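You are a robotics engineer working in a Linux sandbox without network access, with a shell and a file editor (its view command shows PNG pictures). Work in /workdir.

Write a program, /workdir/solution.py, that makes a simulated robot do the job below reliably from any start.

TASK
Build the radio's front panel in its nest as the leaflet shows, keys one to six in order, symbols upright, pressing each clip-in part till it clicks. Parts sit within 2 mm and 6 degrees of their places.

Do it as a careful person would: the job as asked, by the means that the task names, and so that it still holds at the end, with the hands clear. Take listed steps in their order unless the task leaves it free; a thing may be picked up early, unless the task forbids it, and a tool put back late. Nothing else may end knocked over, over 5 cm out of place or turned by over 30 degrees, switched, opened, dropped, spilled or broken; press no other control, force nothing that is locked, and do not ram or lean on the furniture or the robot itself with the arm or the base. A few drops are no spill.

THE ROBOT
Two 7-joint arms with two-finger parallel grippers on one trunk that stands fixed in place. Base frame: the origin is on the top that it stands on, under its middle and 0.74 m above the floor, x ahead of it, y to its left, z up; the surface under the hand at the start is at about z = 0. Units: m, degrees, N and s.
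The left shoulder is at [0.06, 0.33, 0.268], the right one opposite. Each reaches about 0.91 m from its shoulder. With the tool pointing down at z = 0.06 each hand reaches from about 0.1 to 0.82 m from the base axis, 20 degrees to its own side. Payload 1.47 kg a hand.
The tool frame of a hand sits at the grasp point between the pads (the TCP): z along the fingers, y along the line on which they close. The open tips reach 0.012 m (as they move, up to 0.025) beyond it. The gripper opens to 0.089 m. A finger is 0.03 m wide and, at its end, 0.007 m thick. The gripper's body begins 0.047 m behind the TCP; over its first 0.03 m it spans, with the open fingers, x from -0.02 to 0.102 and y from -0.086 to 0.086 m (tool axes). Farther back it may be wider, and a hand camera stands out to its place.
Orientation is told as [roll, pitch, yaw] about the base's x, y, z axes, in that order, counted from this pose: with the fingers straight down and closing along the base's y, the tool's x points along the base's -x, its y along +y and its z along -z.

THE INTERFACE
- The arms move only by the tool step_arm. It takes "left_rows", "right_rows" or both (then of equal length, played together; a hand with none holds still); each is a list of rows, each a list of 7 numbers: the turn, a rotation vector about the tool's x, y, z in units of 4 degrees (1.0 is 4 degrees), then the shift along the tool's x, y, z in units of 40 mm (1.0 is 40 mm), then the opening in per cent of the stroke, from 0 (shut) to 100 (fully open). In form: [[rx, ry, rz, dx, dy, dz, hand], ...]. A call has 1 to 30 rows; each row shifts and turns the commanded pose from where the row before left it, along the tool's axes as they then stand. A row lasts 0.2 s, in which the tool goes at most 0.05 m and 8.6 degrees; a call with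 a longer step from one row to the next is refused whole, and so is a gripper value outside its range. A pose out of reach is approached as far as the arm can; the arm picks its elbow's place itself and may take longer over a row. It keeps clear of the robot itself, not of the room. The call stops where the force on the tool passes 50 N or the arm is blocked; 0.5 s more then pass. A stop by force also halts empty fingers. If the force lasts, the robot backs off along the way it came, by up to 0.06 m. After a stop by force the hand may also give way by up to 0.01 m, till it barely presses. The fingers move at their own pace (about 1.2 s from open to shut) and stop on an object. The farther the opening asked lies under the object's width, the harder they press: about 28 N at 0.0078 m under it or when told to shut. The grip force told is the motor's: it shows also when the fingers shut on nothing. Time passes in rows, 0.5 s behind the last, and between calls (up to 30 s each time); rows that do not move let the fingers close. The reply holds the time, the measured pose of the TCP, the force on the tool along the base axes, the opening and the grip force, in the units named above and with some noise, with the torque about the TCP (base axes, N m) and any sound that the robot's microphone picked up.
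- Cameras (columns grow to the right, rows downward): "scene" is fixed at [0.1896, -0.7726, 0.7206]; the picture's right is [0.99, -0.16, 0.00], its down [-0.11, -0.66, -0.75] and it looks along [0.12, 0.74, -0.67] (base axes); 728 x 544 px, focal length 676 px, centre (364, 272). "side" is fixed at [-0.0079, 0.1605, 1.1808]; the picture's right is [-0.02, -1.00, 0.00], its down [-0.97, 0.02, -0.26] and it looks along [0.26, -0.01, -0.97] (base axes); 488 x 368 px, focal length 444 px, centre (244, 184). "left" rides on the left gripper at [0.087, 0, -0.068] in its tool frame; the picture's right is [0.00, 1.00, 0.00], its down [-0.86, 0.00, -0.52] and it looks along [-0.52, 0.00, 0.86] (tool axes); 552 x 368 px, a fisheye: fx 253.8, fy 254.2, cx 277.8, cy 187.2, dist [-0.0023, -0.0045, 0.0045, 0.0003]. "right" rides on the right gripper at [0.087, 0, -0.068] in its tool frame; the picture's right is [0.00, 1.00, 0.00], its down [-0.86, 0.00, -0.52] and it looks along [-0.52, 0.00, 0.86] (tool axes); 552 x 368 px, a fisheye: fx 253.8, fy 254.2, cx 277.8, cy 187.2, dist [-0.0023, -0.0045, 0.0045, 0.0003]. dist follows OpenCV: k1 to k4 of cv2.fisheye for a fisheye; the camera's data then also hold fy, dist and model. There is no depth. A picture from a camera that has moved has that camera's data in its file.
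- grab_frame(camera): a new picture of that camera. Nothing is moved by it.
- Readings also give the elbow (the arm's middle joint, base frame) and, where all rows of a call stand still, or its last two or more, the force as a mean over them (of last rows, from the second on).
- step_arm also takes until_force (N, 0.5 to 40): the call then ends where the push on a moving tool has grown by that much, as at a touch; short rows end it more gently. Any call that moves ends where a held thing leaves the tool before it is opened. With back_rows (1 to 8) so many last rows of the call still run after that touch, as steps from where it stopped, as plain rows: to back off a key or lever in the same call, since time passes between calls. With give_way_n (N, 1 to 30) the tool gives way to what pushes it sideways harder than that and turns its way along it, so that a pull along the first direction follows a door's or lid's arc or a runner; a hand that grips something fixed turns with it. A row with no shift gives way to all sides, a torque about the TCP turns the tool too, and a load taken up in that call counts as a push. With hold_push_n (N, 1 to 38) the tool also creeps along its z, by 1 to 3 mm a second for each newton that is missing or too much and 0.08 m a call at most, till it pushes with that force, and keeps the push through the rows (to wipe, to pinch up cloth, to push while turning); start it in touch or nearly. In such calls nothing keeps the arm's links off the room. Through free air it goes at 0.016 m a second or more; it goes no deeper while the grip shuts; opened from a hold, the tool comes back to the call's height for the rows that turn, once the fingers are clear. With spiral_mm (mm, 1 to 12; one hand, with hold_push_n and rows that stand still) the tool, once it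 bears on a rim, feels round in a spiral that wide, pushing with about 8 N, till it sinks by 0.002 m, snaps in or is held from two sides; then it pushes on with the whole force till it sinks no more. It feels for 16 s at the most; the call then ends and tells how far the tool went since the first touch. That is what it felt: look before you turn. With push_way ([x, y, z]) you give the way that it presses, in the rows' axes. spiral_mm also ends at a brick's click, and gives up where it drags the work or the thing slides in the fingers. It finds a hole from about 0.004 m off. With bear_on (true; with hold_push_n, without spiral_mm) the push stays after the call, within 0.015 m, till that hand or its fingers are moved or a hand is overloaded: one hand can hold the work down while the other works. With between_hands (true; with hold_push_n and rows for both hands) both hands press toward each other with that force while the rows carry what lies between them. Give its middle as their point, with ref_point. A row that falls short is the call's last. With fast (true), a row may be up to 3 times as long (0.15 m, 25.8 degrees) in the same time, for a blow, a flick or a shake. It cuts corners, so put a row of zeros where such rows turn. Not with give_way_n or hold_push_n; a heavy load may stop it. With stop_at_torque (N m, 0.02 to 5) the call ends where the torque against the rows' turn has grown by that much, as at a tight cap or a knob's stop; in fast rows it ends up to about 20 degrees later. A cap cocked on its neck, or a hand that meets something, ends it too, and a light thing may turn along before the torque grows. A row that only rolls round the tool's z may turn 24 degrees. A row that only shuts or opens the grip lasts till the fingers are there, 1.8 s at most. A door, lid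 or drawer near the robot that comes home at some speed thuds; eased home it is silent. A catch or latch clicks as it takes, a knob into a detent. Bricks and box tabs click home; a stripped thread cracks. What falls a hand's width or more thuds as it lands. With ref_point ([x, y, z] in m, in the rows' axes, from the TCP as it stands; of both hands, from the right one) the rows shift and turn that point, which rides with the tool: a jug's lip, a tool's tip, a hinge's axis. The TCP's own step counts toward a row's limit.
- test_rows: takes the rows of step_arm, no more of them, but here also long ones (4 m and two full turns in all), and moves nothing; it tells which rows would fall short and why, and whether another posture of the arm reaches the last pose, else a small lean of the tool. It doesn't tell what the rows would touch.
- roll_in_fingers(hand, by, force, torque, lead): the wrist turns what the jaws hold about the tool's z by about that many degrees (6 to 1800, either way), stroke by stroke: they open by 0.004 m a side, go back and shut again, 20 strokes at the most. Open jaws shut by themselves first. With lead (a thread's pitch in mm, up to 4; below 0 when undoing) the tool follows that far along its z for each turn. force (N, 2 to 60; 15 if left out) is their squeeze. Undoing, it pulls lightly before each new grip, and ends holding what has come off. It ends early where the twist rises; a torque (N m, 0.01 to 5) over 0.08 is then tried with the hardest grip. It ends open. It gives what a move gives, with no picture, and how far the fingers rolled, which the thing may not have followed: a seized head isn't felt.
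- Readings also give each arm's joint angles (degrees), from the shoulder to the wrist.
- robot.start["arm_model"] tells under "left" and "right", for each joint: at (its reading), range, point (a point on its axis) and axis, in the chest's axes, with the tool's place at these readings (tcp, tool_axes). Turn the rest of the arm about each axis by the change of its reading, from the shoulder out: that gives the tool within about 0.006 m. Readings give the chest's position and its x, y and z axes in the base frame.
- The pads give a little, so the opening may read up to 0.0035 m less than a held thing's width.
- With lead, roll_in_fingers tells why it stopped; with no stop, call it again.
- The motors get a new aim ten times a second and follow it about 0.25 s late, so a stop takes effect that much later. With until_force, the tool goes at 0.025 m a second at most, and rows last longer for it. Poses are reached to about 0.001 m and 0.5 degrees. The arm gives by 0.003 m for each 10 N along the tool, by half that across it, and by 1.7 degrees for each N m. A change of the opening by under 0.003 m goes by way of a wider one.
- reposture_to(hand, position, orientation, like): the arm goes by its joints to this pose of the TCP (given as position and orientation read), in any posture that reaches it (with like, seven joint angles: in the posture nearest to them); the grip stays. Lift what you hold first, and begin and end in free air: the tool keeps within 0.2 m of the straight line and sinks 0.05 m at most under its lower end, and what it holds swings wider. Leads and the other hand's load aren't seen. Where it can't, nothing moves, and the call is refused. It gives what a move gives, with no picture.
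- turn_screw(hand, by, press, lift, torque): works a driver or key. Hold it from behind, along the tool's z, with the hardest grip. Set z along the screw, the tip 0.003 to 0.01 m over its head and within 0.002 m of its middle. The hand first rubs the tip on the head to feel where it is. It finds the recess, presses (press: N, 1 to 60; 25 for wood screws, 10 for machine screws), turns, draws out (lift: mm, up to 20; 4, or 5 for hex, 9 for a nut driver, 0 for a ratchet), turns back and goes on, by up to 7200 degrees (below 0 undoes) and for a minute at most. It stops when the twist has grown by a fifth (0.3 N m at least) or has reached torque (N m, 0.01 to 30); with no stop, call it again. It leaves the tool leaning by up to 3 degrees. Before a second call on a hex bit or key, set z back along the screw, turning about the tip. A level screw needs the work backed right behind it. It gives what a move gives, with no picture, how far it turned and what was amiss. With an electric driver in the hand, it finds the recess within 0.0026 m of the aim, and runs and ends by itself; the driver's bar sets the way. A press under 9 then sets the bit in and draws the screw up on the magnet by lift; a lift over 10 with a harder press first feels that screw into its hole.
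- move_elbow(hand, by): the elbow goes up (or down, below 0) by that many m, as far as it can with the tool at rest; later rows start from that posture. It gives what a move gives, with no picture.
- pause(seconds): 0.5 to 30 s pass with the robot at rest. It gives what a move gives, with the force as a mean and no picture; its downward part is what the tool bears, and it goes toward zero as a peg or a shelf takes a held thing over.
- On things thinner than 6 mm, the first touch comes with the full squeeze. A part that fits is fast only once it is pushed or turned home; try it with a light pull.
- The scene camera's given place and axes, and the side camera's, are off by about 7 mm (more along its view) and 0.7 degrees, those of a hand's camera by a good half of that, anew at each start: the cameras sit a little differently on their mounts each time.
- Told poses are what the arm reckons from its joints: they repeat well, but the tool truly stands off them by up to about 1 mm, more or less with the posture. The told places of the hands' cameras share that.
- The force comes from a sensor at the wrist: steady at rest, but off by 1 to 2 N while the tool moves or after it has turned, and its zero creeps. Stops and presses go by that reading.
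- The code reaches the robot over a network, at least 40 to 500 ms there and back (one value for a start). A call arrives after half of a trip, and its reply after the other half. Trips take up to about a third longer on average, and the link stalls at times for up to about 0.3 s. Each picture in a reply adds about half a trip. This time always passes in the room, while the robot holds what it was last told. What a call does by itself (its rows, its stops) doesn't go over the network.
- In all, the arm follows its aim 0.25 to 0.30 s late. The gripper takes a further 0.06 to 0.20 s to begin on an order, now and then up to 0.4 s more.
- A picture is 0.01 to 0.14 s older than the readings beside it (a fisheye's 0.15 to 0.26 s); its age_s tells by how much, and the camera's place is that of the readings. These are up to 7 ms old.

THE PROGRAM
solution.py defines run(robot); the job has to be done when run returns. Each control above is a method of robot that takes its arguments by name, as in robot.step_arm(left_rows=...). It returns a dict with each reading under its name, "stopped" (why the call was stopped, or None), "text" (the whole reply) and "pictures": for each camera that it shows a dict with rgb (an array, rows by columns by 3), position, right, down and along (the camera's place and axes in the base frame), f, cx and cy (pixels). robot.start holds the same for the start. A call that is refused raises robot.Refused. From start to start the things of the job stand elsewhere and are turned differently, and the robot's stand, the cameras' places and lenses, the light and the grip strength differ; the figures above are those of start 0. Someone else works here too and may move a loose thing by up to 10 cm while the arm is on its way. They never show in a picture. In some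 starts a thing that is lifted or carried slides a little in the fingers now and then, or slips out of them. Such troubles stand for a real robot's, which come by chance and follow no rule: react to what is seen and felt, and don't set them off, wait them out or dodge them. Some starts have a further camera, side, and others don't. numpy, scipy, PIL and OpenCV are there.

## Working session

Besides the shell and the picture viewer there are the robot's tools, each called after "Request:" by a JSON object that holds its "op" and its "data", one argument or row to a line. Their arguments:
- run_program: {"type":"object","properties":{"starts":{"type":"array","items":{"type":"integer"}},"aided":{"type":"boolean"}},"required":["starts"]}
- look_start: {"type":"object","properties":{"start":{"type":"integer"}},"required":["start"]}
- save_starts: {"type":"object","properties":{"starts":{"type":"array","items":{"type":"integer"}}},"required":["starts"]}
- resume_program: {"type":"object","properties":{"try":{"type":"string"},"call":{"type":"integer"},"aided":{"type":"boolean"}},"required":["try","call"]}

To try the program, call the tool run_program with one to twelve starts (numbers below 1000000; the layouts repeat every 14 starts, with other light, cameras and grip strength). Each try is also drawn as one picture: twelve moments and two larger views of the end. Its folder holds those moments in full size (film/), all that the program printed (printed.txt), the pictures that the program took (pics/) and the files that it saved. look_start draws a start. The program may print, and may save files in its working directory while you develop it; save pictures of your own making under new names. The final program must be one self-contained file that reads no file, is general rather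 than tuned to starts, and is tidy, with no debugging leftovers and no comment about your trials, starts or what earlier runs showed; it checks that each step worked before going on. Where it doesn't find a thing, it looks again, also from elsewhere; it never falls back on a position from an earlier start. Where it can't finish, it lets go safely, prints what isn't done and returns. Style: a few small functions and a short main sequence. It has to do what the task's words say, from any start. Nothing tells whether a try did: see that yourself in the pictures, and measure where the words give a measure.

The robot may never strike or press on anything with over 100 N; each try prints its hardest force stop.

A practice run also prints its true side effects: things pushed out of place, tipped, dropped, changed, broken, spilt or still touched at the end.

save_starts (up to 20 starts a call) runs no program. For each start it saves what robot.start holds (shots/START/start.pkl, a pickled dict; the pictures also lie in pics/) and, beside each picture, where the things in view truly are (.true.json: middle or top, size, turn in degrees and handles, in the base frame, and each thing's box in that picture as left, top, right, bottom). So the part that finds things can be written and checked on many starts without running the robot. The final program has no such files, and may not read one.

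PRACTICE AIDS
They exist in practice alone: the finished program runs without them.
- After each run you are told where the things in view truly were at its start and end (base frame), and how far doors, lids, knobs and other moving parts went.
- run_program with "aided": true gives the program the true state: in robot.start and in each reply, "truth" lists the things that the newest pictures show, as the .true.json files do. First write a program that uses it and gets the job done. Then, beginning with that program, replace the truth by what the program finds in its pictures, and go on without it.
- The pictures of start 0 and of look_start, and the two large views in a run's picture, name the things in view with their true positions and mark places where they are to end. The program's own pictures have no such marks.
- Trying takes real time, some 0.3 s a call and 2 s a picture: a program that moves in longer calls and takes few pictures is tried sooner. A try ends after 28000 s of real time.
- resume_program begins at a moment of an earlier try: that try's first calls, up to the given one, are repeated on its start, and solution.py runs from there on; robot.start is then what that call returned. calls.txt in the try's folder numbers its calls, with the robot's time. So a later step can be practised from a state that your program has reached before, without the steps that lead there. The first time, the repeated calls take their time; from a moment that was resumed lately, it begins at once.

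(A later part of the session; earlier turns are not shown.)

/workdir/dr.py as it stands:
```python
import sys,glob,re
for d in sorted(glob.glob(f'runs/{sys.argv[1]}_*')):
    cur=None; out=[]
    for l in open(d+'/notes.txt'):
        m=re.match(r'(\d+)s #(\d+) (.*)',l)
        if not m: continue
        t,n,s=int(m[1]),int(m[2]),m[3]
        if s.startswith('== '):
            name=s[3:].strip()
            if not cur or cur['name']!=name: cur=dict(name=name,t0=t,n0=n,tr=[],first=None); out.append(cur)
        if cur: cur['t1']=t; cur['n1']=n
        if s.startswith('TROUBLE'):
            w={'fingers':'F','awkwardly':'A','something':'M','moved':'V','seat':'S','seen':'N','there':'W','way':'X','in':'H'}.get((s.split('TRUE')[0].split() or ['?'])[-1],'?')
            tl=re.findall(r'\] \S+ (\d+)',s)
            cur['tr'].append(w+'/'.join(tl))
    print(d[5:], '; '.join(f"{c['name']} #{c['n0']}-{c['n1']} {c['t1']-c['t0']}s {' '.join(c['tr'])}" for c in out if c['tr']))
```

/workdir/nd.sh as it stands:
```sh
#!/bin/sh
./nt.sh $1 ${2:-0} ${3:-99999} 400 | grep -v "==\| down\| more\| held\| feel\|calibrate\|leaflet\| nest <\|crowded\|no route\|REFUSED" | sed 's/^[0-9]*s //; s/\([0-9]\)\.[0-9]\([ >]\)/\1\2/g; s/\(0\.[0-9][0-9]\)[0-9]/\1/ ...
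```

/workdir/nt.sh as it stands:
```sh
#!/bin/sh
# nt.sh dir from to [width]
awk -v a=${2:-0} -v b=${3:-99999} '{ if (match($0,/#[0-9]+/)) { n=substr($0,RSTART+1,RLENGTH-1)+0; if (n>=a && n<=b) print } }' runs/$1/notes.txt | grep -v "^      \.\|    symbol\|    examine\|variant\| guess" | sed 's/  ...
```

Request:
{"op": "run_program", "data": {
  "starts": [238,240,242,245,246,249],
  "aided": true
}}

```text
start 238: the program ran to its end; ended at 1345 s after 689 calls; force stops 0; side effects: none; picture: runs/030_start238/film.png
truly, at the start (base frame, m): white light guide middle [0.39, -0.192, 0.012], turned -108.0 degrees; silver knob ring middle [0.168, 0.331, 0.004], turned -47.0 degrees; silver knob ring middle [0.135, 0.424, 0.004], turned -3.0 degrees; display middle [0.408, 0.137, 0.007], turned 68.0 degrees; number one key middle [0.149, -0.005, 0.01], turned -47.0 degrees; number two key middle [0.434, 0.045, 0.01], turned -74.0 degrees; number three key middle [0.205, -0.154, 0.01], turned -109.0 degrees; number four key middle [0.2, 0.01, 0.01], turned -120.0 degrees; number five key middle [0.291, -0.115, 0.01], turned -72.0 degrees; number six key middle [0.244, -0.078, 0.01], turned -91.0 degrees; red power key middle [0.175, -0.052, 0.01], turned -65.0 degrees; blue eject key middle [0.174, -0.232, 0.01], turned 47.0 degrees; black bezel middle [0.398, 0.531, 0.009], turned 180.0 degrees; silver slot trim middle [0.361, 0.382, 0.006], turned 56.0 degrees; black fascia knob middle [0.156, 0.078, 0.01], turned 6.0 degrees; black fascia knob middle [0.4, -0.369, 0.01], turned -71.0 degrees
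truly, at the end (base frame, m): white light guide middle [0.303, 0.17, 0.022], turned -90.0 degrees; silver knob ring middle [0.255, 0.266, 0.038], turned -44.0 degrees; silver knob ring middle [0.255, 0.074, 0.038], turned -52.0 degrees; display middle [0.303, 0.17, 0.031], turned -90.0 degrees; number one key middle [0.241, 0.225, 0.03], turned -90.0 degrees; number two key middle [0.241, 0.203, 0.03], turned -90.0 degrees; number three key middle [0.241, 0.181, 0.03], turned -90.0 degrees; number four key middle [0.241, 0.159, 0.03], turned -90.0 degrees; number five key middle [0.241, 0.137, 0.03], turned -89.0 degrees; number six key middle [0.241, 0.115, 0.03], turned -90.0 degrees; red power key middle [0.307, 0.262, 0.03], turned -90.0 degrees; blue eject key middle [0.307, 0.078, 0.03], turned -90.0 degrees; black bezel middle [0.287, 0.17, 0.037], turned -90.0 degrees; silver slot trim middle [0.34, 0.17, 0.04], turned 90.0 degrees; black fascia knob middle [0.255, 0.266, 0.048], turned -85.0 degrees; black fascia knob middle [0.255, 0.074, 0.048], turned 52.0 degrees
power key: it has been moved
dev: robot time 1344.5 real 1702 cpu 265 MB 573

start 240: the program ran to its end; ended at 1683 s after 855 calls; force stops 0; side effects: none; picture: runs/030_start240/film.png
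truly, at the start (base frame, m): white light guide middle [0.4, -0.118, 0.008], turned -89.0 degrees; silver knob ring middle [0.164, 0.352, 0.004], turned -138.0 degrees; silver knob ring middle [0.251, 0.559, 0.004], turned -37.0 degrees; display middle [0.067, -0.109, 0.007], turned 60.0 degrees; number one key middle [0.139, 0.024, 0.01], turned -176.0 degrees; number two key middle [0.331, 0.004, 0.01], turned -98.0 degrees; number three key middle [0.207, -0.082, 0.01], turned -92.0 degrees; number four key middle [0.278, -0.057, 0.01], turned -66.0 degrees; number five key middle [0.348, -0.095, 0.01], turned -93.0 degrees; number six key middle [0.239, -0.105, 0.01], turned -83.0 degrees; red power key middle [0.267, -0.188, 0.01], turned -117.0 degrees; blue eject key middle [0.206, -0.164, 0.01], turned -74.0 degrees; black bezel middle [0.367, 0.465, 0.009], turned -90.0 degrees; silver slot trim middle [0.386, 0.02, 0.006], turned -105.0 degrees; black fascia knob middle [0.512, -0.306, 0.01], turned 180.0 degrees; black fascia knob middle [0.479, -0.122, 0.01], turned 3.0 degrees
truly, at the end (base frame, m): white light guide middle [0.303, 0.17, 0.022], turned -90.0 degrees; silver knob ring middle [0.255, 0.266, 0.038], turned -137.0 degrees; silver knob ring middle [0.255, 0.074, 0.038], turned -131.0 degrees; display middle [0.303, 0.17, 0.031], turned -90.0 degrees; number one key middle [0.241, 0.225, 0.03], turned -90.0 degrees; number two key middle [0.241, 0.203, 0.03], turned -90.0 degrees; number three key middle [0.241, 0.181, 0.03], turned -90.0 degrees; number four key middle [0.241, 0.159, 0.03], turned -90.0 degrees; number five key middle [0.241, 0.137, 0.03], turned -90.0 degrees; number six key middle [0.241, 0.115, 0.03], turned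 -90.0 degrees; red power key middle [0.307, 0.262, 0.03], turned -90.0 degrees; blue eject key middle [0.307, 0.078, 0.03], turned -90.0 degrees; black bezel middle [0.287, 0.17, 0.037], turned -90.0 degrees; silver slot trim middle [0.31, -0.027, 0.011], turned -90.0 degrees; black fascia knob middle [0.255, 0.074, 0.048], turned -81.0 degrees; black fascia knob middle [0.255, 0.266, 0.048], turned -13.0 degrees
slot trim: it has been moved
the slot trim could not be fitted
left ring: the fingers met something
left knob: it has been moved
left knob: it has been moved
dev: robot time 1682.9 real 2126 cpu 376 MB 393

start 242: the program ran to its end; ended at 1622 s after 764 calls; force stops 0; side effects: none; picture: runs/030_start242/film.png
truly, at the start (base frame, m): white light guide middle [0.39, -0.199, 0.012], turned -87.0 degrees; silver knob ring middle [0.137, 0.212, 0.004], turned -174.0 degrees; silver knob ring middle [0.426, 0.321, 0.004], turned -35.0 degrees; display middle [0.098, -0.128, 0.007], turned -136.0 degrees; number one key middle [0.179, -0.006, 0.01], turned -161.0 degrees; number two key middle [0.214, -0.003, 0.01], turned -111.0 degrees; number three key middle [0.354, -0.079, 0.01], turned -111.0 degrees; number four key middle [0.142, -0.014, 0.01], turned -58.0 degrees; number five key middle [0.219, -0.143, 0.01], turned -69.0 degrees; number six key middle [0.288, -0.026, 0.01], turned -75.0 degrees; red power key middle [0.204, -0.216, 0.01], turned -108.0 degrees; blue eject key middle [0.306, -0.227, 0.01], turned -99.0 degrees; black bezel middle [0.548, 0.467, 0.009], turned 13.0 degrees; silver slot trim middle [0.284, 0.441, 0.006], turned -168.0 degrees; black fascia knob middle [0.374, -0.029, 0.01], turned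 151.0 degrees; black fascia knob middle [0.466, -0.271, 0.01], turned -47.0 degrees
truly, at the end (base frame, m): white light guide middle [0.303, 0.17, 0.022], turned -90.0 degrees; silver knob ring middle [0.255, 0.074, 0.038], turned -125.0 degrees; silver knob ring middle [0.255, 0.266, 0.038], turned -25.0 degrees; display middle [0.303, 0.17, 0.031], turned -90.0 degrees; number one key middle [0.241, 0.225, 0.03], turned -89.0 degrees; number two key middle [0.241, 0.203, 0.03], turned -90.0 degrees; number three key middle [0.241, 0.181, 0.03], turned -90.0 degrees; number four key middle [0.241, 0.159, 0.03], turned -89.0 degrees; number five key middle [0.241, 0.137, 0.03], turned -90.0 degrees; number six key middle [0.241, 0.115, 0.03], turned -90.0 degrees; red power key middle [0.307, 0.262, 0.03], turned -89.0 degrees; blue eject key middle [0.307, 0.078, 0.03], turned -90.0 degrees; black bezel middle [0.287, 0.17, 0.037], turned -90.0 degrees; silver slot trim middle [0.34, 0.17, 0.04], turned 90.0 degrees; black fascia knob middle [0.255, 0.074, 0.048], turned 63.0 degrees; black fascia knob middle [0.255, 0.266, 0.048], turned 64.0 degrees
dev: robot time 1622.2 real 2008 cpu 367 MB 573

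start 245: the program ran to its end; ended at 2182 s after 1095 calls; force stops 0; side effects: none; picture: runs/030_start245/film.png
truly, at the start (base frame, m): white light guide middle [0.387, -0.118, 0.008], turned -98.0 degrees; silver knob ring middle [0.21, 0.479, 0.004], turned -124.0 degrees; silver knob ring middle [0.301, 0.542, 0.004], turned -37.0 degrees; display middle [0.521, -0.084, 0.007], turned -4.0 degrees; number one key middle [0.181, -0.048, 0.01], turned -151.0 degrees; number two key middle [0.351, -0.015, 0.01], turned -73.0 degrees; number three key middle [0.432, -0.009, 0.01], turned -48.0 degrees; number four key middle [0.166, 0.046, 0.01], turned -96.0 degrees; number five key middle [0.152, -0.108, 0.01], turned -81.0 degrees; number six key middle [0.441, 0.031, 0.01], turned -58.0 degrees; red power key middle [0.231, -0.23, 0.01], turned -131.0 degrees; blue eject key middle [0.207, -0.148, 0.01], turned -23.0 degrees; black bezel middle [0.473, 0.49, 0.009], turned 5.0 degrees; silver slot trim middle [0.062, 0.483, 0.006], turned -80.0 degrees; black fascia knob middle [0.117, -0.019, 0.01], turned 96.0 degrees; black fascia knob middle [0.321, -0.288, 0.01], turned 62.0 degrees
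truly, at the end (base frame, m): white light guide middle [0.303, 0.17, 0.022], turned -90.0 degrees; silver knob ring middle [0.255, 0.074, 0.038], turned 133.0 degrees; silver knob ring middle [0.255, 0.266, 0.038], turned -86.0 degrees; display middle [0.303, 0.17, 0.031], turned -90.0 degrees; number one key middle [0.241, 0.225, 0.03], turned -90.0 degrees; number two key middle [0.241, 0.203, 0.03], turned -90.0 degrees; number three key middle [0.241, 0.181, 0.03], turned -90.0 degrees; number four key middle [0.241, 0.159, 0.03], turned -90.0 degrees; number five key middle [0.241, 0.137, 0.03], turned -90.0 degrees; number six key middle [0.241, 0.115, 0.03], turned -90.0 degrees; red power key middle [0.307, 0.262, 0.03], turned -90.0 degrees; blue eject key middle [0.307, 0.078, 0.03], turned -90.0 degrees; black bezel middle [0.287, 0.17, 0.037], turned -90.0 degrees; silver slot trim middle [0.34, 0.17, 0.04], turned 90.0 degrees; black fascia knob middle [0.276, 0.167, 0.052], turned 106.0 degrees; black fascia knob middle [0.255, 0.266, 0.048], turned 73.0 degrees
right knob: it is not to be seen
right knob: it is not to be seen
right knob: it is not to be seen
right knob: it is not to be seen
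right knob: it is not to be seen
right knob: it has been moved
right knob: it is not to be seen
the right knob could not be fitted
dev: robot time 2181.8 real 2755 cpu 585 MB 388

start 246: the program ran to its end; ended at 2821 s after 1305 calls; force stops 0; side effects: none; picture: runs/030_start246/film.png
truly, at the start (base frame, m): white light guide middle [0.637, -0.375, 0.012], turned -57.0 degrees; silver knob ring middle [-0.173, 0.023, 0.004], turned 67.0 degrees; silver knob ring middle [0.026, -0.097, 0.004], turned 27.0 degrees; display middle [0.239, -0.369, 0.007], turned 30.0 degrees; number one key middle [0.326, -0.376, 0.01], turned -15.0 degrees; number two key middle [0.488, -0.231, 0.01], turned -47.0 degrees; number three key middle [0.416, -0.372, 0.01], turned -51.0 degrees; number four key middle [0.442, -0.295, 0.01], turned -7.0 degrees; number five key middle [0.465, -0.261, 0.01], turned -126.0 degrees; number six key middle [0.523, -0.35, 0.01], turned -69.0 degrees; red power key middle [0.602, -0.435, 0.01], turned -115.0 degrees; blue eject key middle [0.544, -0.312, 0.01], turned 140.0 degrees; black bezel middle [0.154, 0.129, 0.009], turned -37.0 degrees; silver slot trim middle [0.368, -0.084, 0.006], turned -25.0 degrees; black fascia knob middle [0.343, -0.518, 0.01], turned -27.0 degrees; black fascia knob middle [0.401, -0.451, 0.01], turned 173.0 degrees
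truly, at the end (base frame, m): white light guide middle [0.306, -0.16, 0.022], turned -45.0 degrees; silver knob ring middle [0.204, -0.126, 0.038], turned 41.0 degrees; silver knob ring middle [0.34, -0.263, 0.038], turned -52.0 degrees; display middle [0.306, -0.161, 0.031], turned -45.0 degrees; number one key middle [0.223, -0.165, 0.03], turned -45.0 degrees; number two key middle [0.239, -0.181, 0.03], turned -45.0 degrees; number three key middle [0.255, -0.197, 0.03], turned -45.0 degrees; number four key middle [0.198, -0.296, 0.007], turned -48.0 degrees; number five key middle [0.286, -0.228, 0.03], turned -45.0 degrees; number six key middle [0.301, -0.243, 0.03], turned -46.0 degrees; red power key middle [0.244, -0.093, 0.03], turned -45.0 degrees; blue eject key middle [0.374, -0.223, 0.03], turned -46.0 degrees; black bezel middle [0.295, -0.172, 0.037], turned -45.0 degrees; silver slot trim middle [0.332, -0.134, 0.04], turned -45.0 degrees; black fascia knob middle [0.239, -0.13, 0.048], turned 1.0 degrees; black fascia knob middle [0.204, -0.127, 0.048], turned -121.0 degrees
key 2: it has been moved
key 2: it has been moved
key 2: it is hemmed in
key 4: the fingers met something
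key 4: the fingers met something
key 4: it is hemmed in
key 4: the fingers met something
key 4: the fingers met something
key 4: it has been moved
the key 4 could not be fitted
key 5: it has been moved
key 5: it is hemmed in
right knob: it is not to be seen
right knob: it is not to be seen
Traceback (most recent call last):
  File "solution.py", line 1606, in run
    globals().get("dev_main", _run)(_Spy(robot))
    ~~~~~~~~~~~~~~~~~~~~~~~~~~~~~~~^^^^^^^^^^^^^
  File "solution.py", line 1649, in dev_main
    fit(cell, part); secure(cell, [*fitted, part]); fitted.append(part)
    ~~~^^^^^^^^^^^^
  File "solution.py", line 1499, in fit
    attempt(cell, part)
    ~~~~~~~^^^^^^^^^^^^
  File "solution.py", line 1657, in attempt
    if _DEV["t"] > 2700: raise RuntimeError("dev time")
                         ^^^^^^^^^^^^^^^^^^^^^^^^^^^^^^
RuntimeError: dev time

dev: robot time 2820.5 real 3366 cpu 665 MB 408

start 249: the program ran to its end; ended at 2718 s after 1242 calls; force stops 0; side effects: none; picture: runs/030_start249/film.png
truly, at the start (base frame, m): white light guide middle [0.388, -0.181, 0.012], turned -91.0 degrees; silver knob ring middle [0.253, 0.423, 0.004], turned -168.0 degrees; silver knob ring middle [0.142, 0.567, 0.004], turned -100.0 degrees; display middle [0.408, -0.045, 0.007], turned 84.0 degrees; number one key middle [0.211, -0.067, 0.01], turned -82.0 degrees; number two key middle [0.436, 0.057, 0.01], turned -126.0 degrees; number three key middle [0.256, -0.08, 0.01], turned -83.0 degrees; number four key middle [0.257, -0.026, 0.01], turned -83.0 degrees; number five key middle [0.216, -0.147, 0.01], turned -91.0 degrees; number six key middle [0.346, -0.051, 0.01], turned -71.0 degrees; red power key middle [0.147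, -0.138, 0.01], turned -78.0 degrees; blue eject key middle [0.319, -0.163, 0.01], turned -80.0 degrees; black bezel middle [0.533, 0.469, 0.009], turned 55.0 degrees; silver slot trim middle [0.248, 0.571, 0.006], turned 102.0 degrees; black fascia knob middle [0.146, 0.037, 0.01], turned -94.0 degrees; black fascia knob middle [0.158, -0.086, 0.01], turned -113.0 degrees
truly, at the end (base frame, m): white light guide middle [0.303, 0.17, 0.022], turned -90.0 degrees; silver knob ring middle [0.255, 0.266, 0.038], turned 155.0 degrees; silver knob ring middle [0.255, 0.074, 0.038], turned 169.0 degrees; display middle [0.303, 0.17, 0.031], turned -90.0 degrees; number one key middle [0.241, 0.225, 0.03], turned -89.0 degrees; number two key middle [0.241, 0.203, 0.03], turned -89.0 degrees; number three key middle [0.136, 0.153, 0.01], turned 0.0 degrees; number four key middle [0.257, -0.026, 0.01], turned -83.0 degrees; number five key middle [0.216, -0.147, 0.01], turned -91.0 degrees; number six key middle [0.241, 0.115, 0.03], turned -90.0 degrees; red power key middle [0.307, 0.262, 0.03], turned -90.0 degrees; blue eject key middle [0.307, 0.078, 0.03], turned -90.0 degrees; black bezel middle [0.287, 0.17, 0.037], turned -90.0 degrees; silver slot trim middle [0.34, 0.17, 0.04], turned 90.0 degrees; black fascia knob middle [0.255, 0.266, 0.048], turned -65.0 degrees; black fascia knob middle [0.237, 0.15, 0.043], turned 108.0 degrees
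key 3: it has been moved
key 3: it has been moved
key 3: it is hemmed in
key 3: it has been moved
key 3: it has been moved
the key 3 could not be fitted
key 4: the fingers met something
key 4: it is hemmed in
key 4: it has been moved
key 4: it is hemmed in
key 4: it has been moved
key 4: it is hemmed in
key 4: it has been moved
the key 4 could not be fitted
key 5: it has been moved
key 5: it is hemmed in
key 5: the fingers met something
key 5: it is hemmed in
key 5: the fingers met something
key 5: it is hemmed in
the key 5 could not be fitted
left knob: it has been moved
left knob: it has been moved
Traceback (most recent call last):
  File "solution.py", line 1606, in run
    globals().get("dev_main", _run)(_Spy(robot))
    ~~~~~~~~~~~~~~~~~~~~~~~~~~~~~~~^^^^^^^^^^^^^
  File "solution.py", line 1649, in dev_main
    fit(cell, part); secure(cell, [*fitted, part]); fitted.append(part)
    ~~~^^^^^^^^^^^^
  File "solution.py", line 1499, in fit
    attempt(cell, part)
    ~~~~~~~^^^^^^^^^^^^
  File "solution.py", line 1657, in attempt
    if _DEV["t"] > 2700: raise RuntimeError("dev time")
                         ^^^^^^^^^^^^^^^^^^^^^^^^^^^^^^
RuntimeError: dev time

dev: robot time 2717.9 real 3221 cpu 632 MB 412
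```

```bash
cd /workdir; python3 dr.py 030; ./nd.sh 030_start240 0 9999 135 | awk '/done T.287 170 37/{f=1} f' | grep -v "skip" | head -48
```

```text
030_start238 light guide #35-112 148s F0; display #112-168 104s F0; power key #280-403 233s F83 V83 A0; bezel #421-478 136s F16; slot trim #478-577 197s F87 A0; left knob #611-671 125s F0/0
030_start240 key 1 #93-171 149s F0; slot trim #317-550 461s F45 V45 F55 A90 A90 A90 A90 F90 F90 F90 F90 F90; left ring #550-639 181s F0/0 M0/0; right ring #639-703 124s F0/0; left knob #703-837 271s F0/23 V0/23 V0/23
030_start242 key 6 #193-312 242s F90 A0; bezel #349-419 210s F3; slot trim #419-516 208s F90 A0; left ring #516-578 112s F0/0; right ring #578-653 160s F172/0; right knob #672-764 194s F85/0 A0/0
030_start245 display #72-112 82s A0; key 3 #150-254 206s F90 A0; slot trim #374-466 182s F0 A0; left ring #466-522 106s F0/0; right ring #522-577 102s F0/0; left knob #577-645 136s F47/0; right knob #645-1095 920s N47/0 N47/0 N47/0 N47/0 N47/0 V47/0 N47/0 F47/0 F47/0 F47/0 F47/0 F47/0
030_start246 display #103-168 151s F0; key 2 #187-351 344s F0 V0 V0 H0; key 4 #370-591 466s F90 M90 M90 H90 M90 M90 V90 F90 F90 F90 F90 F90; key 5 #591-779 410s V0 H0 F0 A0; power key #796-886 181s F90 A0; slot trim #923-986 129s F0; left ring #986-1059 150s F0/0; right ring #1059-1117 122s F0/10; left knob #1117-1185 151s F21/0; right knob #1185-1305 272s N17/0 N17/0
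030_start249 key 3 #132-364 515s F90 V90 V90 H90 F90 V90 V90 F90 F90 F90 F90 F90; key 4 #364-609 520s M0 H0 V0 H0 V0 H0 V0 F0 F0 F0 F0 F0; key 5 #609-863 558s V0 H0 M0 H0 M0 H0 A0 F0 F0 F0 F0 F0; key 6 #863-913 109s A0; slot trim #970-1039 154s F0; left knob #1075-1242 377s F0/150 V0/150 V0/150
#317 done T[287 170 37] -90 0
#321 close <385 21 0|0 0 74> 0.86 0.93 1 0 T[386 20 6] -105 0
#325 hover <385 20 6|0 0 74> 0.91 left <0 -0 31 | 0 0 -0> 0.00 True T[386 20 6] -105 0
#330 DROP 0.98 0.06 <2 54 103|179 -0 -0>
#332 !! it is not in the fingers T[327 180 42] -90 45
#344 nest search <327 176 42|-143 -0 -89> 0.77 T[327 180 42] -90 45
#356 study <327 179 44|61 0 -90> 0.63 0.92 0 0 T[327 180 42] -90 45
#363 hover <327 179 44|61 0 -90> 0.00 left <-30 23 6 | 90 0 180> 1.688 False T[327 180 42] -90 45
#366 !! it has been moved T[327 180 42] -90 45
#378 nest search <327 183 42|-54 -0 89> 0.69 T[327 180 42] -90 45
#390 study <330 180 43|-23 -0 89> 0.67 0.68 0 0 T[327 180 42] -90 45
#397 hover <330 181 43|-23 -0 89> 0.56 left <0 -0 33 | 0 0 0> 9.989 True T[327 180 42] -90 45
#402 !! it is not in the fingers T[327 180 42] -90 55
#414 nest search <326 180 41|74 -0 -89> 0.69 T[327 180 42] -90 55
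#426 study <327 180 40|-111 -0 -90> 0.71 0.87 0 0 T[327 180 42] -90 55
#433 hover <327 178 40|-111 -0 -90> 0.84 left <0 -25 4 | 90 0 0> 15.020 False T[327 180 42] -90 55
#437 room 0.00 <-30 0 31|0 0 180>
#447 !! it lies awkwardly T[125 156 5] -178 90
#450 close <124 155 0|0 0 2> 0.82 0.41 1 0 T[125 156 5] -178 90
#462 study <124 156 4|-178 0 -177> 0.69 0.76 0 0 T[125 156 5] -178 90
#466 hover <123 155 4|-178 0 -177> 0.57 left <-34 -0 -19 | 180 30 0> 3.094 False T[125 156 5] -178 90
#470 room 0.02 <30 0 31|0 0 0>
#475 taker <0 0 1|0 -0 0>
#488 !! it lies awkwardly T[309 -63 5] -45 90
#491 close <310 -63 0|0 0 135> 0.86 0.40 1 0 T[309 -63 5] -45 90
#503 study <308 -62 4|88 -0 135> 0.66 0.78 0 0 T[309 -63 5] -45 90
#507 hover <307 -61 4|88 -0 134> 0.87 right <-0 22 6 | -90 0 0> -1.387 False T[309 -63 5] -45 90
#511 room -0.00 <30 -0 31|0 0 180>
#519 !! it lies awkwardly T[ 130 -105 5] -90 90
#522 close <129 -111 0|0 0 90> 0.89 0.55 1 0 T[ 130 -105 5] -90 90
#534 study <129 -104 4|-94 -0 -89> 0.65 0.80 0 0 T[ 130 -105 5] -90 90
#538 hover <129 -104 4|-94 -0 -89> 0.82 right <0 -25 6 | -90 0 165> 0.59 False T[ 130 -105 5] -90 90
#542 room 0.00 <-30 0 31|0 0 0>
#550 !! it lies awkwardly T[310 -27 11] -90 90
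#553 close <164 352 0|0 0 -2> 0.97 0.97 1 0 T[164 352 4] -138 0 T[251 559 4] -37 0
#557 hover <163 351 4|0 0 -5> 0.76 left <2 0 29 | 0 -30 -162> 37.500 True T[164 352 4] -138 0 T[251 559 4] -37 0
#562 DROP 0.79 0.17 <-118 -39 103|179 29 92>
#564 !! it is not in the fingers T[270 237 38] -150 0 T[251 559 4] -37 0
#576 nest search <269 237 41|-4 4 88> 0.75 T[270 237 38] -150 0 T[251 559 4] -37 0
#588 study <269 237 39|-2 -0 87> 0.82 0.76 0 0 T[270 237 38] -150 0 T[251 559 4] -37 0
#595 hover <269 236 39|-2 -0 93> 0.96 left <3 -0 28 | 0 15 180> 18.750 True T[270 237 38] -150 0 T[251 559 4] -37 0
#598 !! the fingers met something T[270 237 38] -150 0 T[251 559 4] -37 0
#610 nest search <269 237 40|2 -3 -86> 0.75 T[270 237 38] -150 0 T[251 559 4] -37 0
#622 study <269 237 39|-2 0 8> 0.83 0.80 0 0 T[270 237 38] -150 0 T[251 559 4] -37 0
#629 hover <270 236 39|-2 0 5> 0.94 left <-2 2 28 | -0 15 -54> 18.750 True T[270 237 38] -150 0 T[251 559 4] -37 0
#639 done T[255 266 38] -137 0 T[251 559 4] -37 0
#642 close <251 559 0|0 0 -4> 0.97 0.96 1 0 T[255 266 38] -137 0 T[251 559 4] -37 0
#646 hover <251 559 4|0 0 -2> 0.96 left <-0 0 25 | 0 0 0> 0.01 True T[255 266 38] -137 0 T[251 559 4] -37 0
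```

```bash
cd /workdir && ./nd.sh 030_start246 196 330 135 | grep -v "skip"; echo; ./nd.sh 030_start246 380 680 135 | grep -v "skip"
```

```text
#199 DROP 0.19 0.16 <131 76 120|-179 0 -2>
#201 !! it is not in the fingers T[ 373 -175 30] -49 0
#213 nest search <372 -175 29|-6 -0 134> 0.58 T[ 373 -175 30] -49 0
#225 study <373 -174 29|3 1 -51> 0.66 0.59 0.83 0.67 T[ 373 -175 30] -49 0
#234 hover <373 -174 29|3 1 -54> 0.42 right <-1 0 38 | 0 30 180> 15.789 True T[ 373 -175 30] -49 0
#237 !! it has been moved T[ 373 -175 30] -49 0
#249 nest search <373 -174 29|-169 3 -41> 0.58 T[ 373 -175 30] -49 0
#261 study <373 -175 29|-0 -0 -48> 0.66 0.61 0.94 0.76 T[ 373 -175 30] -49 0
#269 hover <379 -178 29|-0 -0 -67> 0.33 right <2 0 37 | 0 15 180> 7.895 True T[ 373 -175 30] -49 0
#272 !! it has been moved T[ 373 -175 30] -49 0
#284 nest search <372 -174 29|-169 1 -38> 0.56 T[ 373 -175 30] -49 0
#296 study <373 -174 29|1 0 -48> 0.65 0.55 0.88 0.68 T[ 373 -175 30] -49 0
#308 !! it is hemmed in T[ 373 -178 30] -45 0
#320 nest search <372 -177 29|178 0 -133> 0.64 T[ 373 -178 30] -45 0

#383 DROP 0.26 0.18 <140 9 114|179 -0 27>
#385 !! it is not in the fingers T[ 344 -219 27] -9 90
#397 nest search <343 -218 29|-11 82 69> 0.70 T[ 344 -219 27] -9 90
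#409 study <343 -218 27|-91 0 -11> 0.79 0.53 0.93 0.54 T[ 344 -219 27] -9 90
#416 hover <343 -218 27|-91 0 -9> 0.72 right <-0 -29 10 | -0 60 -90> 2.143 False T[ 344 -219 27] -9 90
#419 !! the fingers met something T[ 344 -219 27] -9 90
#431 nest search <342 -218 29|-5 -77 -92> 0.70 T[ 344 -219 27] -9 90
#443 study <343 -218 27|-89 2 -11> 0.79 0.59 0.92 0.54 T[ 344 -219 27] -9 90
#450 hover <343 -215 27|-89 2 -10> 0.64 right <-0 -29 10 | -0 60 -90> 2.410 False T[ 344 -219 27] -9 90
#453 !! the fingers met something T[ 344 -219 27] -9 90
#465 nest search <344 -219 30|3 10 -104> 0.67 T[ 344 -219 27] -9 90
#477 study <343 -218 27|-91 -2 -11> 0.76 0.50 0.92 0.53 T[ 344 -219 27] -9 90
#489 !! it is hemmed in T[ 361 -240 27] 6 90
#501 nest search <361 -239 28|-87 -1 144> 0.74 T[ 361 -240 27] 6 90
#513 study <360 -240 27|-91 1 4> 0.76 0.51 0.74 0.51 T[ 361 -240 27] 6 90
#520 hover <360 -240 27|-91 1 9> 0.56 right <-0 -24 2 | -180 60 90> 3.158 False T[ 361 -240 27] 6 90
#523 !! the fingers met something T[ 361 -240 27] 6 90
#535 nest search <360 -240 28|10 -86 -104> 0.77 T[ 361 -240 27] 6 90
#547 study <360 -240 27|-89 -2 4> 0.85 0.46 0.84 0.52 T[ 361 -240 27] 6 90
#554 hover <359 -239 27|-89 -2 -0> 0.57 right <-3 -24 9 | -90 0 165> 2.872 False T[ 361 -240 27] 6 90
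#557 !! the fingers met something T[ 361 -240 27] 6 90
#569 nest search <360 -239 28|-5 -82 -82> 0.75 T[ 361 -240 27] 6 90
#581 study <360 -239 27|-90 -1 4> 0.78 0.50 0.86 0.48 T[ 361 -240 27] 6 90
#588 hover <359 -240 27|-90 -1 3> 0.41 right <0 -31 18 | -0 75 -90> 21.599 False T[ 361 -240 27] 6 90
#591 !! it has been moved T[ 361 -240 27] 6 90
#603 nest search <360 -238 28|94 -87 -41> 0.72 T[ 465 -261 10] -126 0
#615 study <360 -239 26|-137 82 43> 0.80 0.55 0.18 0.40 T[ 465 -261 10] -126 0
#624 hover <360 -240 26|-137 82 29> 0.41 left <-24 -0 12 | -0 75 180> -7.057 False T[ 465 -261 10] -126 0
#627 !! it has been moved T[ 465 -261 10] -126 0
#641 nest search <360 -239 28|87 87 179> 0.81 T[ 465 -261 10] -126 0
#653 study <360 -240 27|-90 0 3> 0.79 0.50 0.46 0.88 T[ 465 -261 10] -126 0
#665 !! it is hemmed in T[ 465 -261 10] -126 0
#678 nest search <367 -249 27|-92 -0 177> 0.62 T[ 465 -261 10] -126 0
```

```bash
cd /workdir && ./nd.sh 030_start249 140 420 135 | grep -v "skip"
```

```text
#144 DROP 0.85 0.15 <34 -33 114|-179 -0 -178>
#146 !! it is not in the fingers T[264 147 27] -132 90
#160 nest search <262 148 27|-93 0 87> 0.72 T[264 147 27] -132 90
#172 study <264 146 26|86 0 50> 0.74 0.53 0.29 0.34 T[264 147 27] -132 90
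#179 hover <261 148 26|86 0 48> 0.33 left <-0 30 11 | 0 60 90> 7.168 False T[264 147 27] -132 90
#182 !! it has been moved T[264 147 27] -132 90
#195 nest search <261 146 30|-143 0 57> 0.81 T[264 147 27] -132 90
#207 study <264 147 26|91 -1 -128> 0.87 0.45 0.74 0.64 T[264 147 27] -132 90
#215 hover <263 143 26|91 -1 -123> 0.37 right <0 30 7 | 180 60 -90> 33.861 False T[264 147 27] -132 90
#218 !! it has been moved T[264 147 27] -132 90
#232 nest search <263 146 27|-92 -1 48> 0.71 T[264 147 27] -132 90
#244 study <264 146 27|-88 3 -132> 0.86 0.55 0.26 0.35 T[264 147 27] -132 90
#256 !! it is hemmed in T[265 144 27] -135 90
#269 nest search <265 144 30|-155 -3 26> 0.77 T[265 144 27] -135 90
#281 study <264 143 27|92 -1 -136> 0.80 0.49 0.77 0.64 T[265 144 27] -135 90
#288 hover <265 143 27|92 -1 -135> 0.62 left <12 29 9 | 90 0 150> 28.242 False T[265 144 27] -135 90
#293 !! it is not in the fingers T[264 142 27] -134 90
#305 nest search <264 143 30|-159 -4 35> 0.76 T[264 142 27] -134 90
#317 study <264 142 26|90 2 -134> 0.87 0.49 0.74 0.65 T[264 142 27] -134 90
#325 hover <262 140 26|90 2 -124> 0.35 right <-0 29 8 | 180 60 -90> 27.397 False T[264 142 27] -134 90
#328 !! it has been moved T[264 142 27] -134 90
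#342 nest search <263 141 30|-63 -0 -155> 0.78 T[264 142 27] -134 90
#354 study <264 142 27|91 0 -135> 0.80 0.54 0.78 0.66 T[264 142 27] -134 90
#361 hover <267 144 27|91 0 -138> 0.37 left <3 34 9 | -90 0 -15> 54.616 False T[264 142 27] -134 90
#364 !! it has been moved T[264 142 27] -134 90
#377 nest search <264 142 31|-20 -7 166> 0.78 T[257 -26 10] -83 0
#389 study <264 142 27|93 1 -132> 0.83 0.53 0.57 0.70 T[257 -26 10] -83 0
#396 hover <264 142 27|93 1 -134> 0.64 left <-0 28 7 | 180 -60 90> 27.700 False T[257 -26 10] -83 0
#399 !! the fingers met something T[257 -26 10] -83 0
#411 nest search <263 142 31|-19 -8 159> 0.78 T[257 -26 10] -83 0
```

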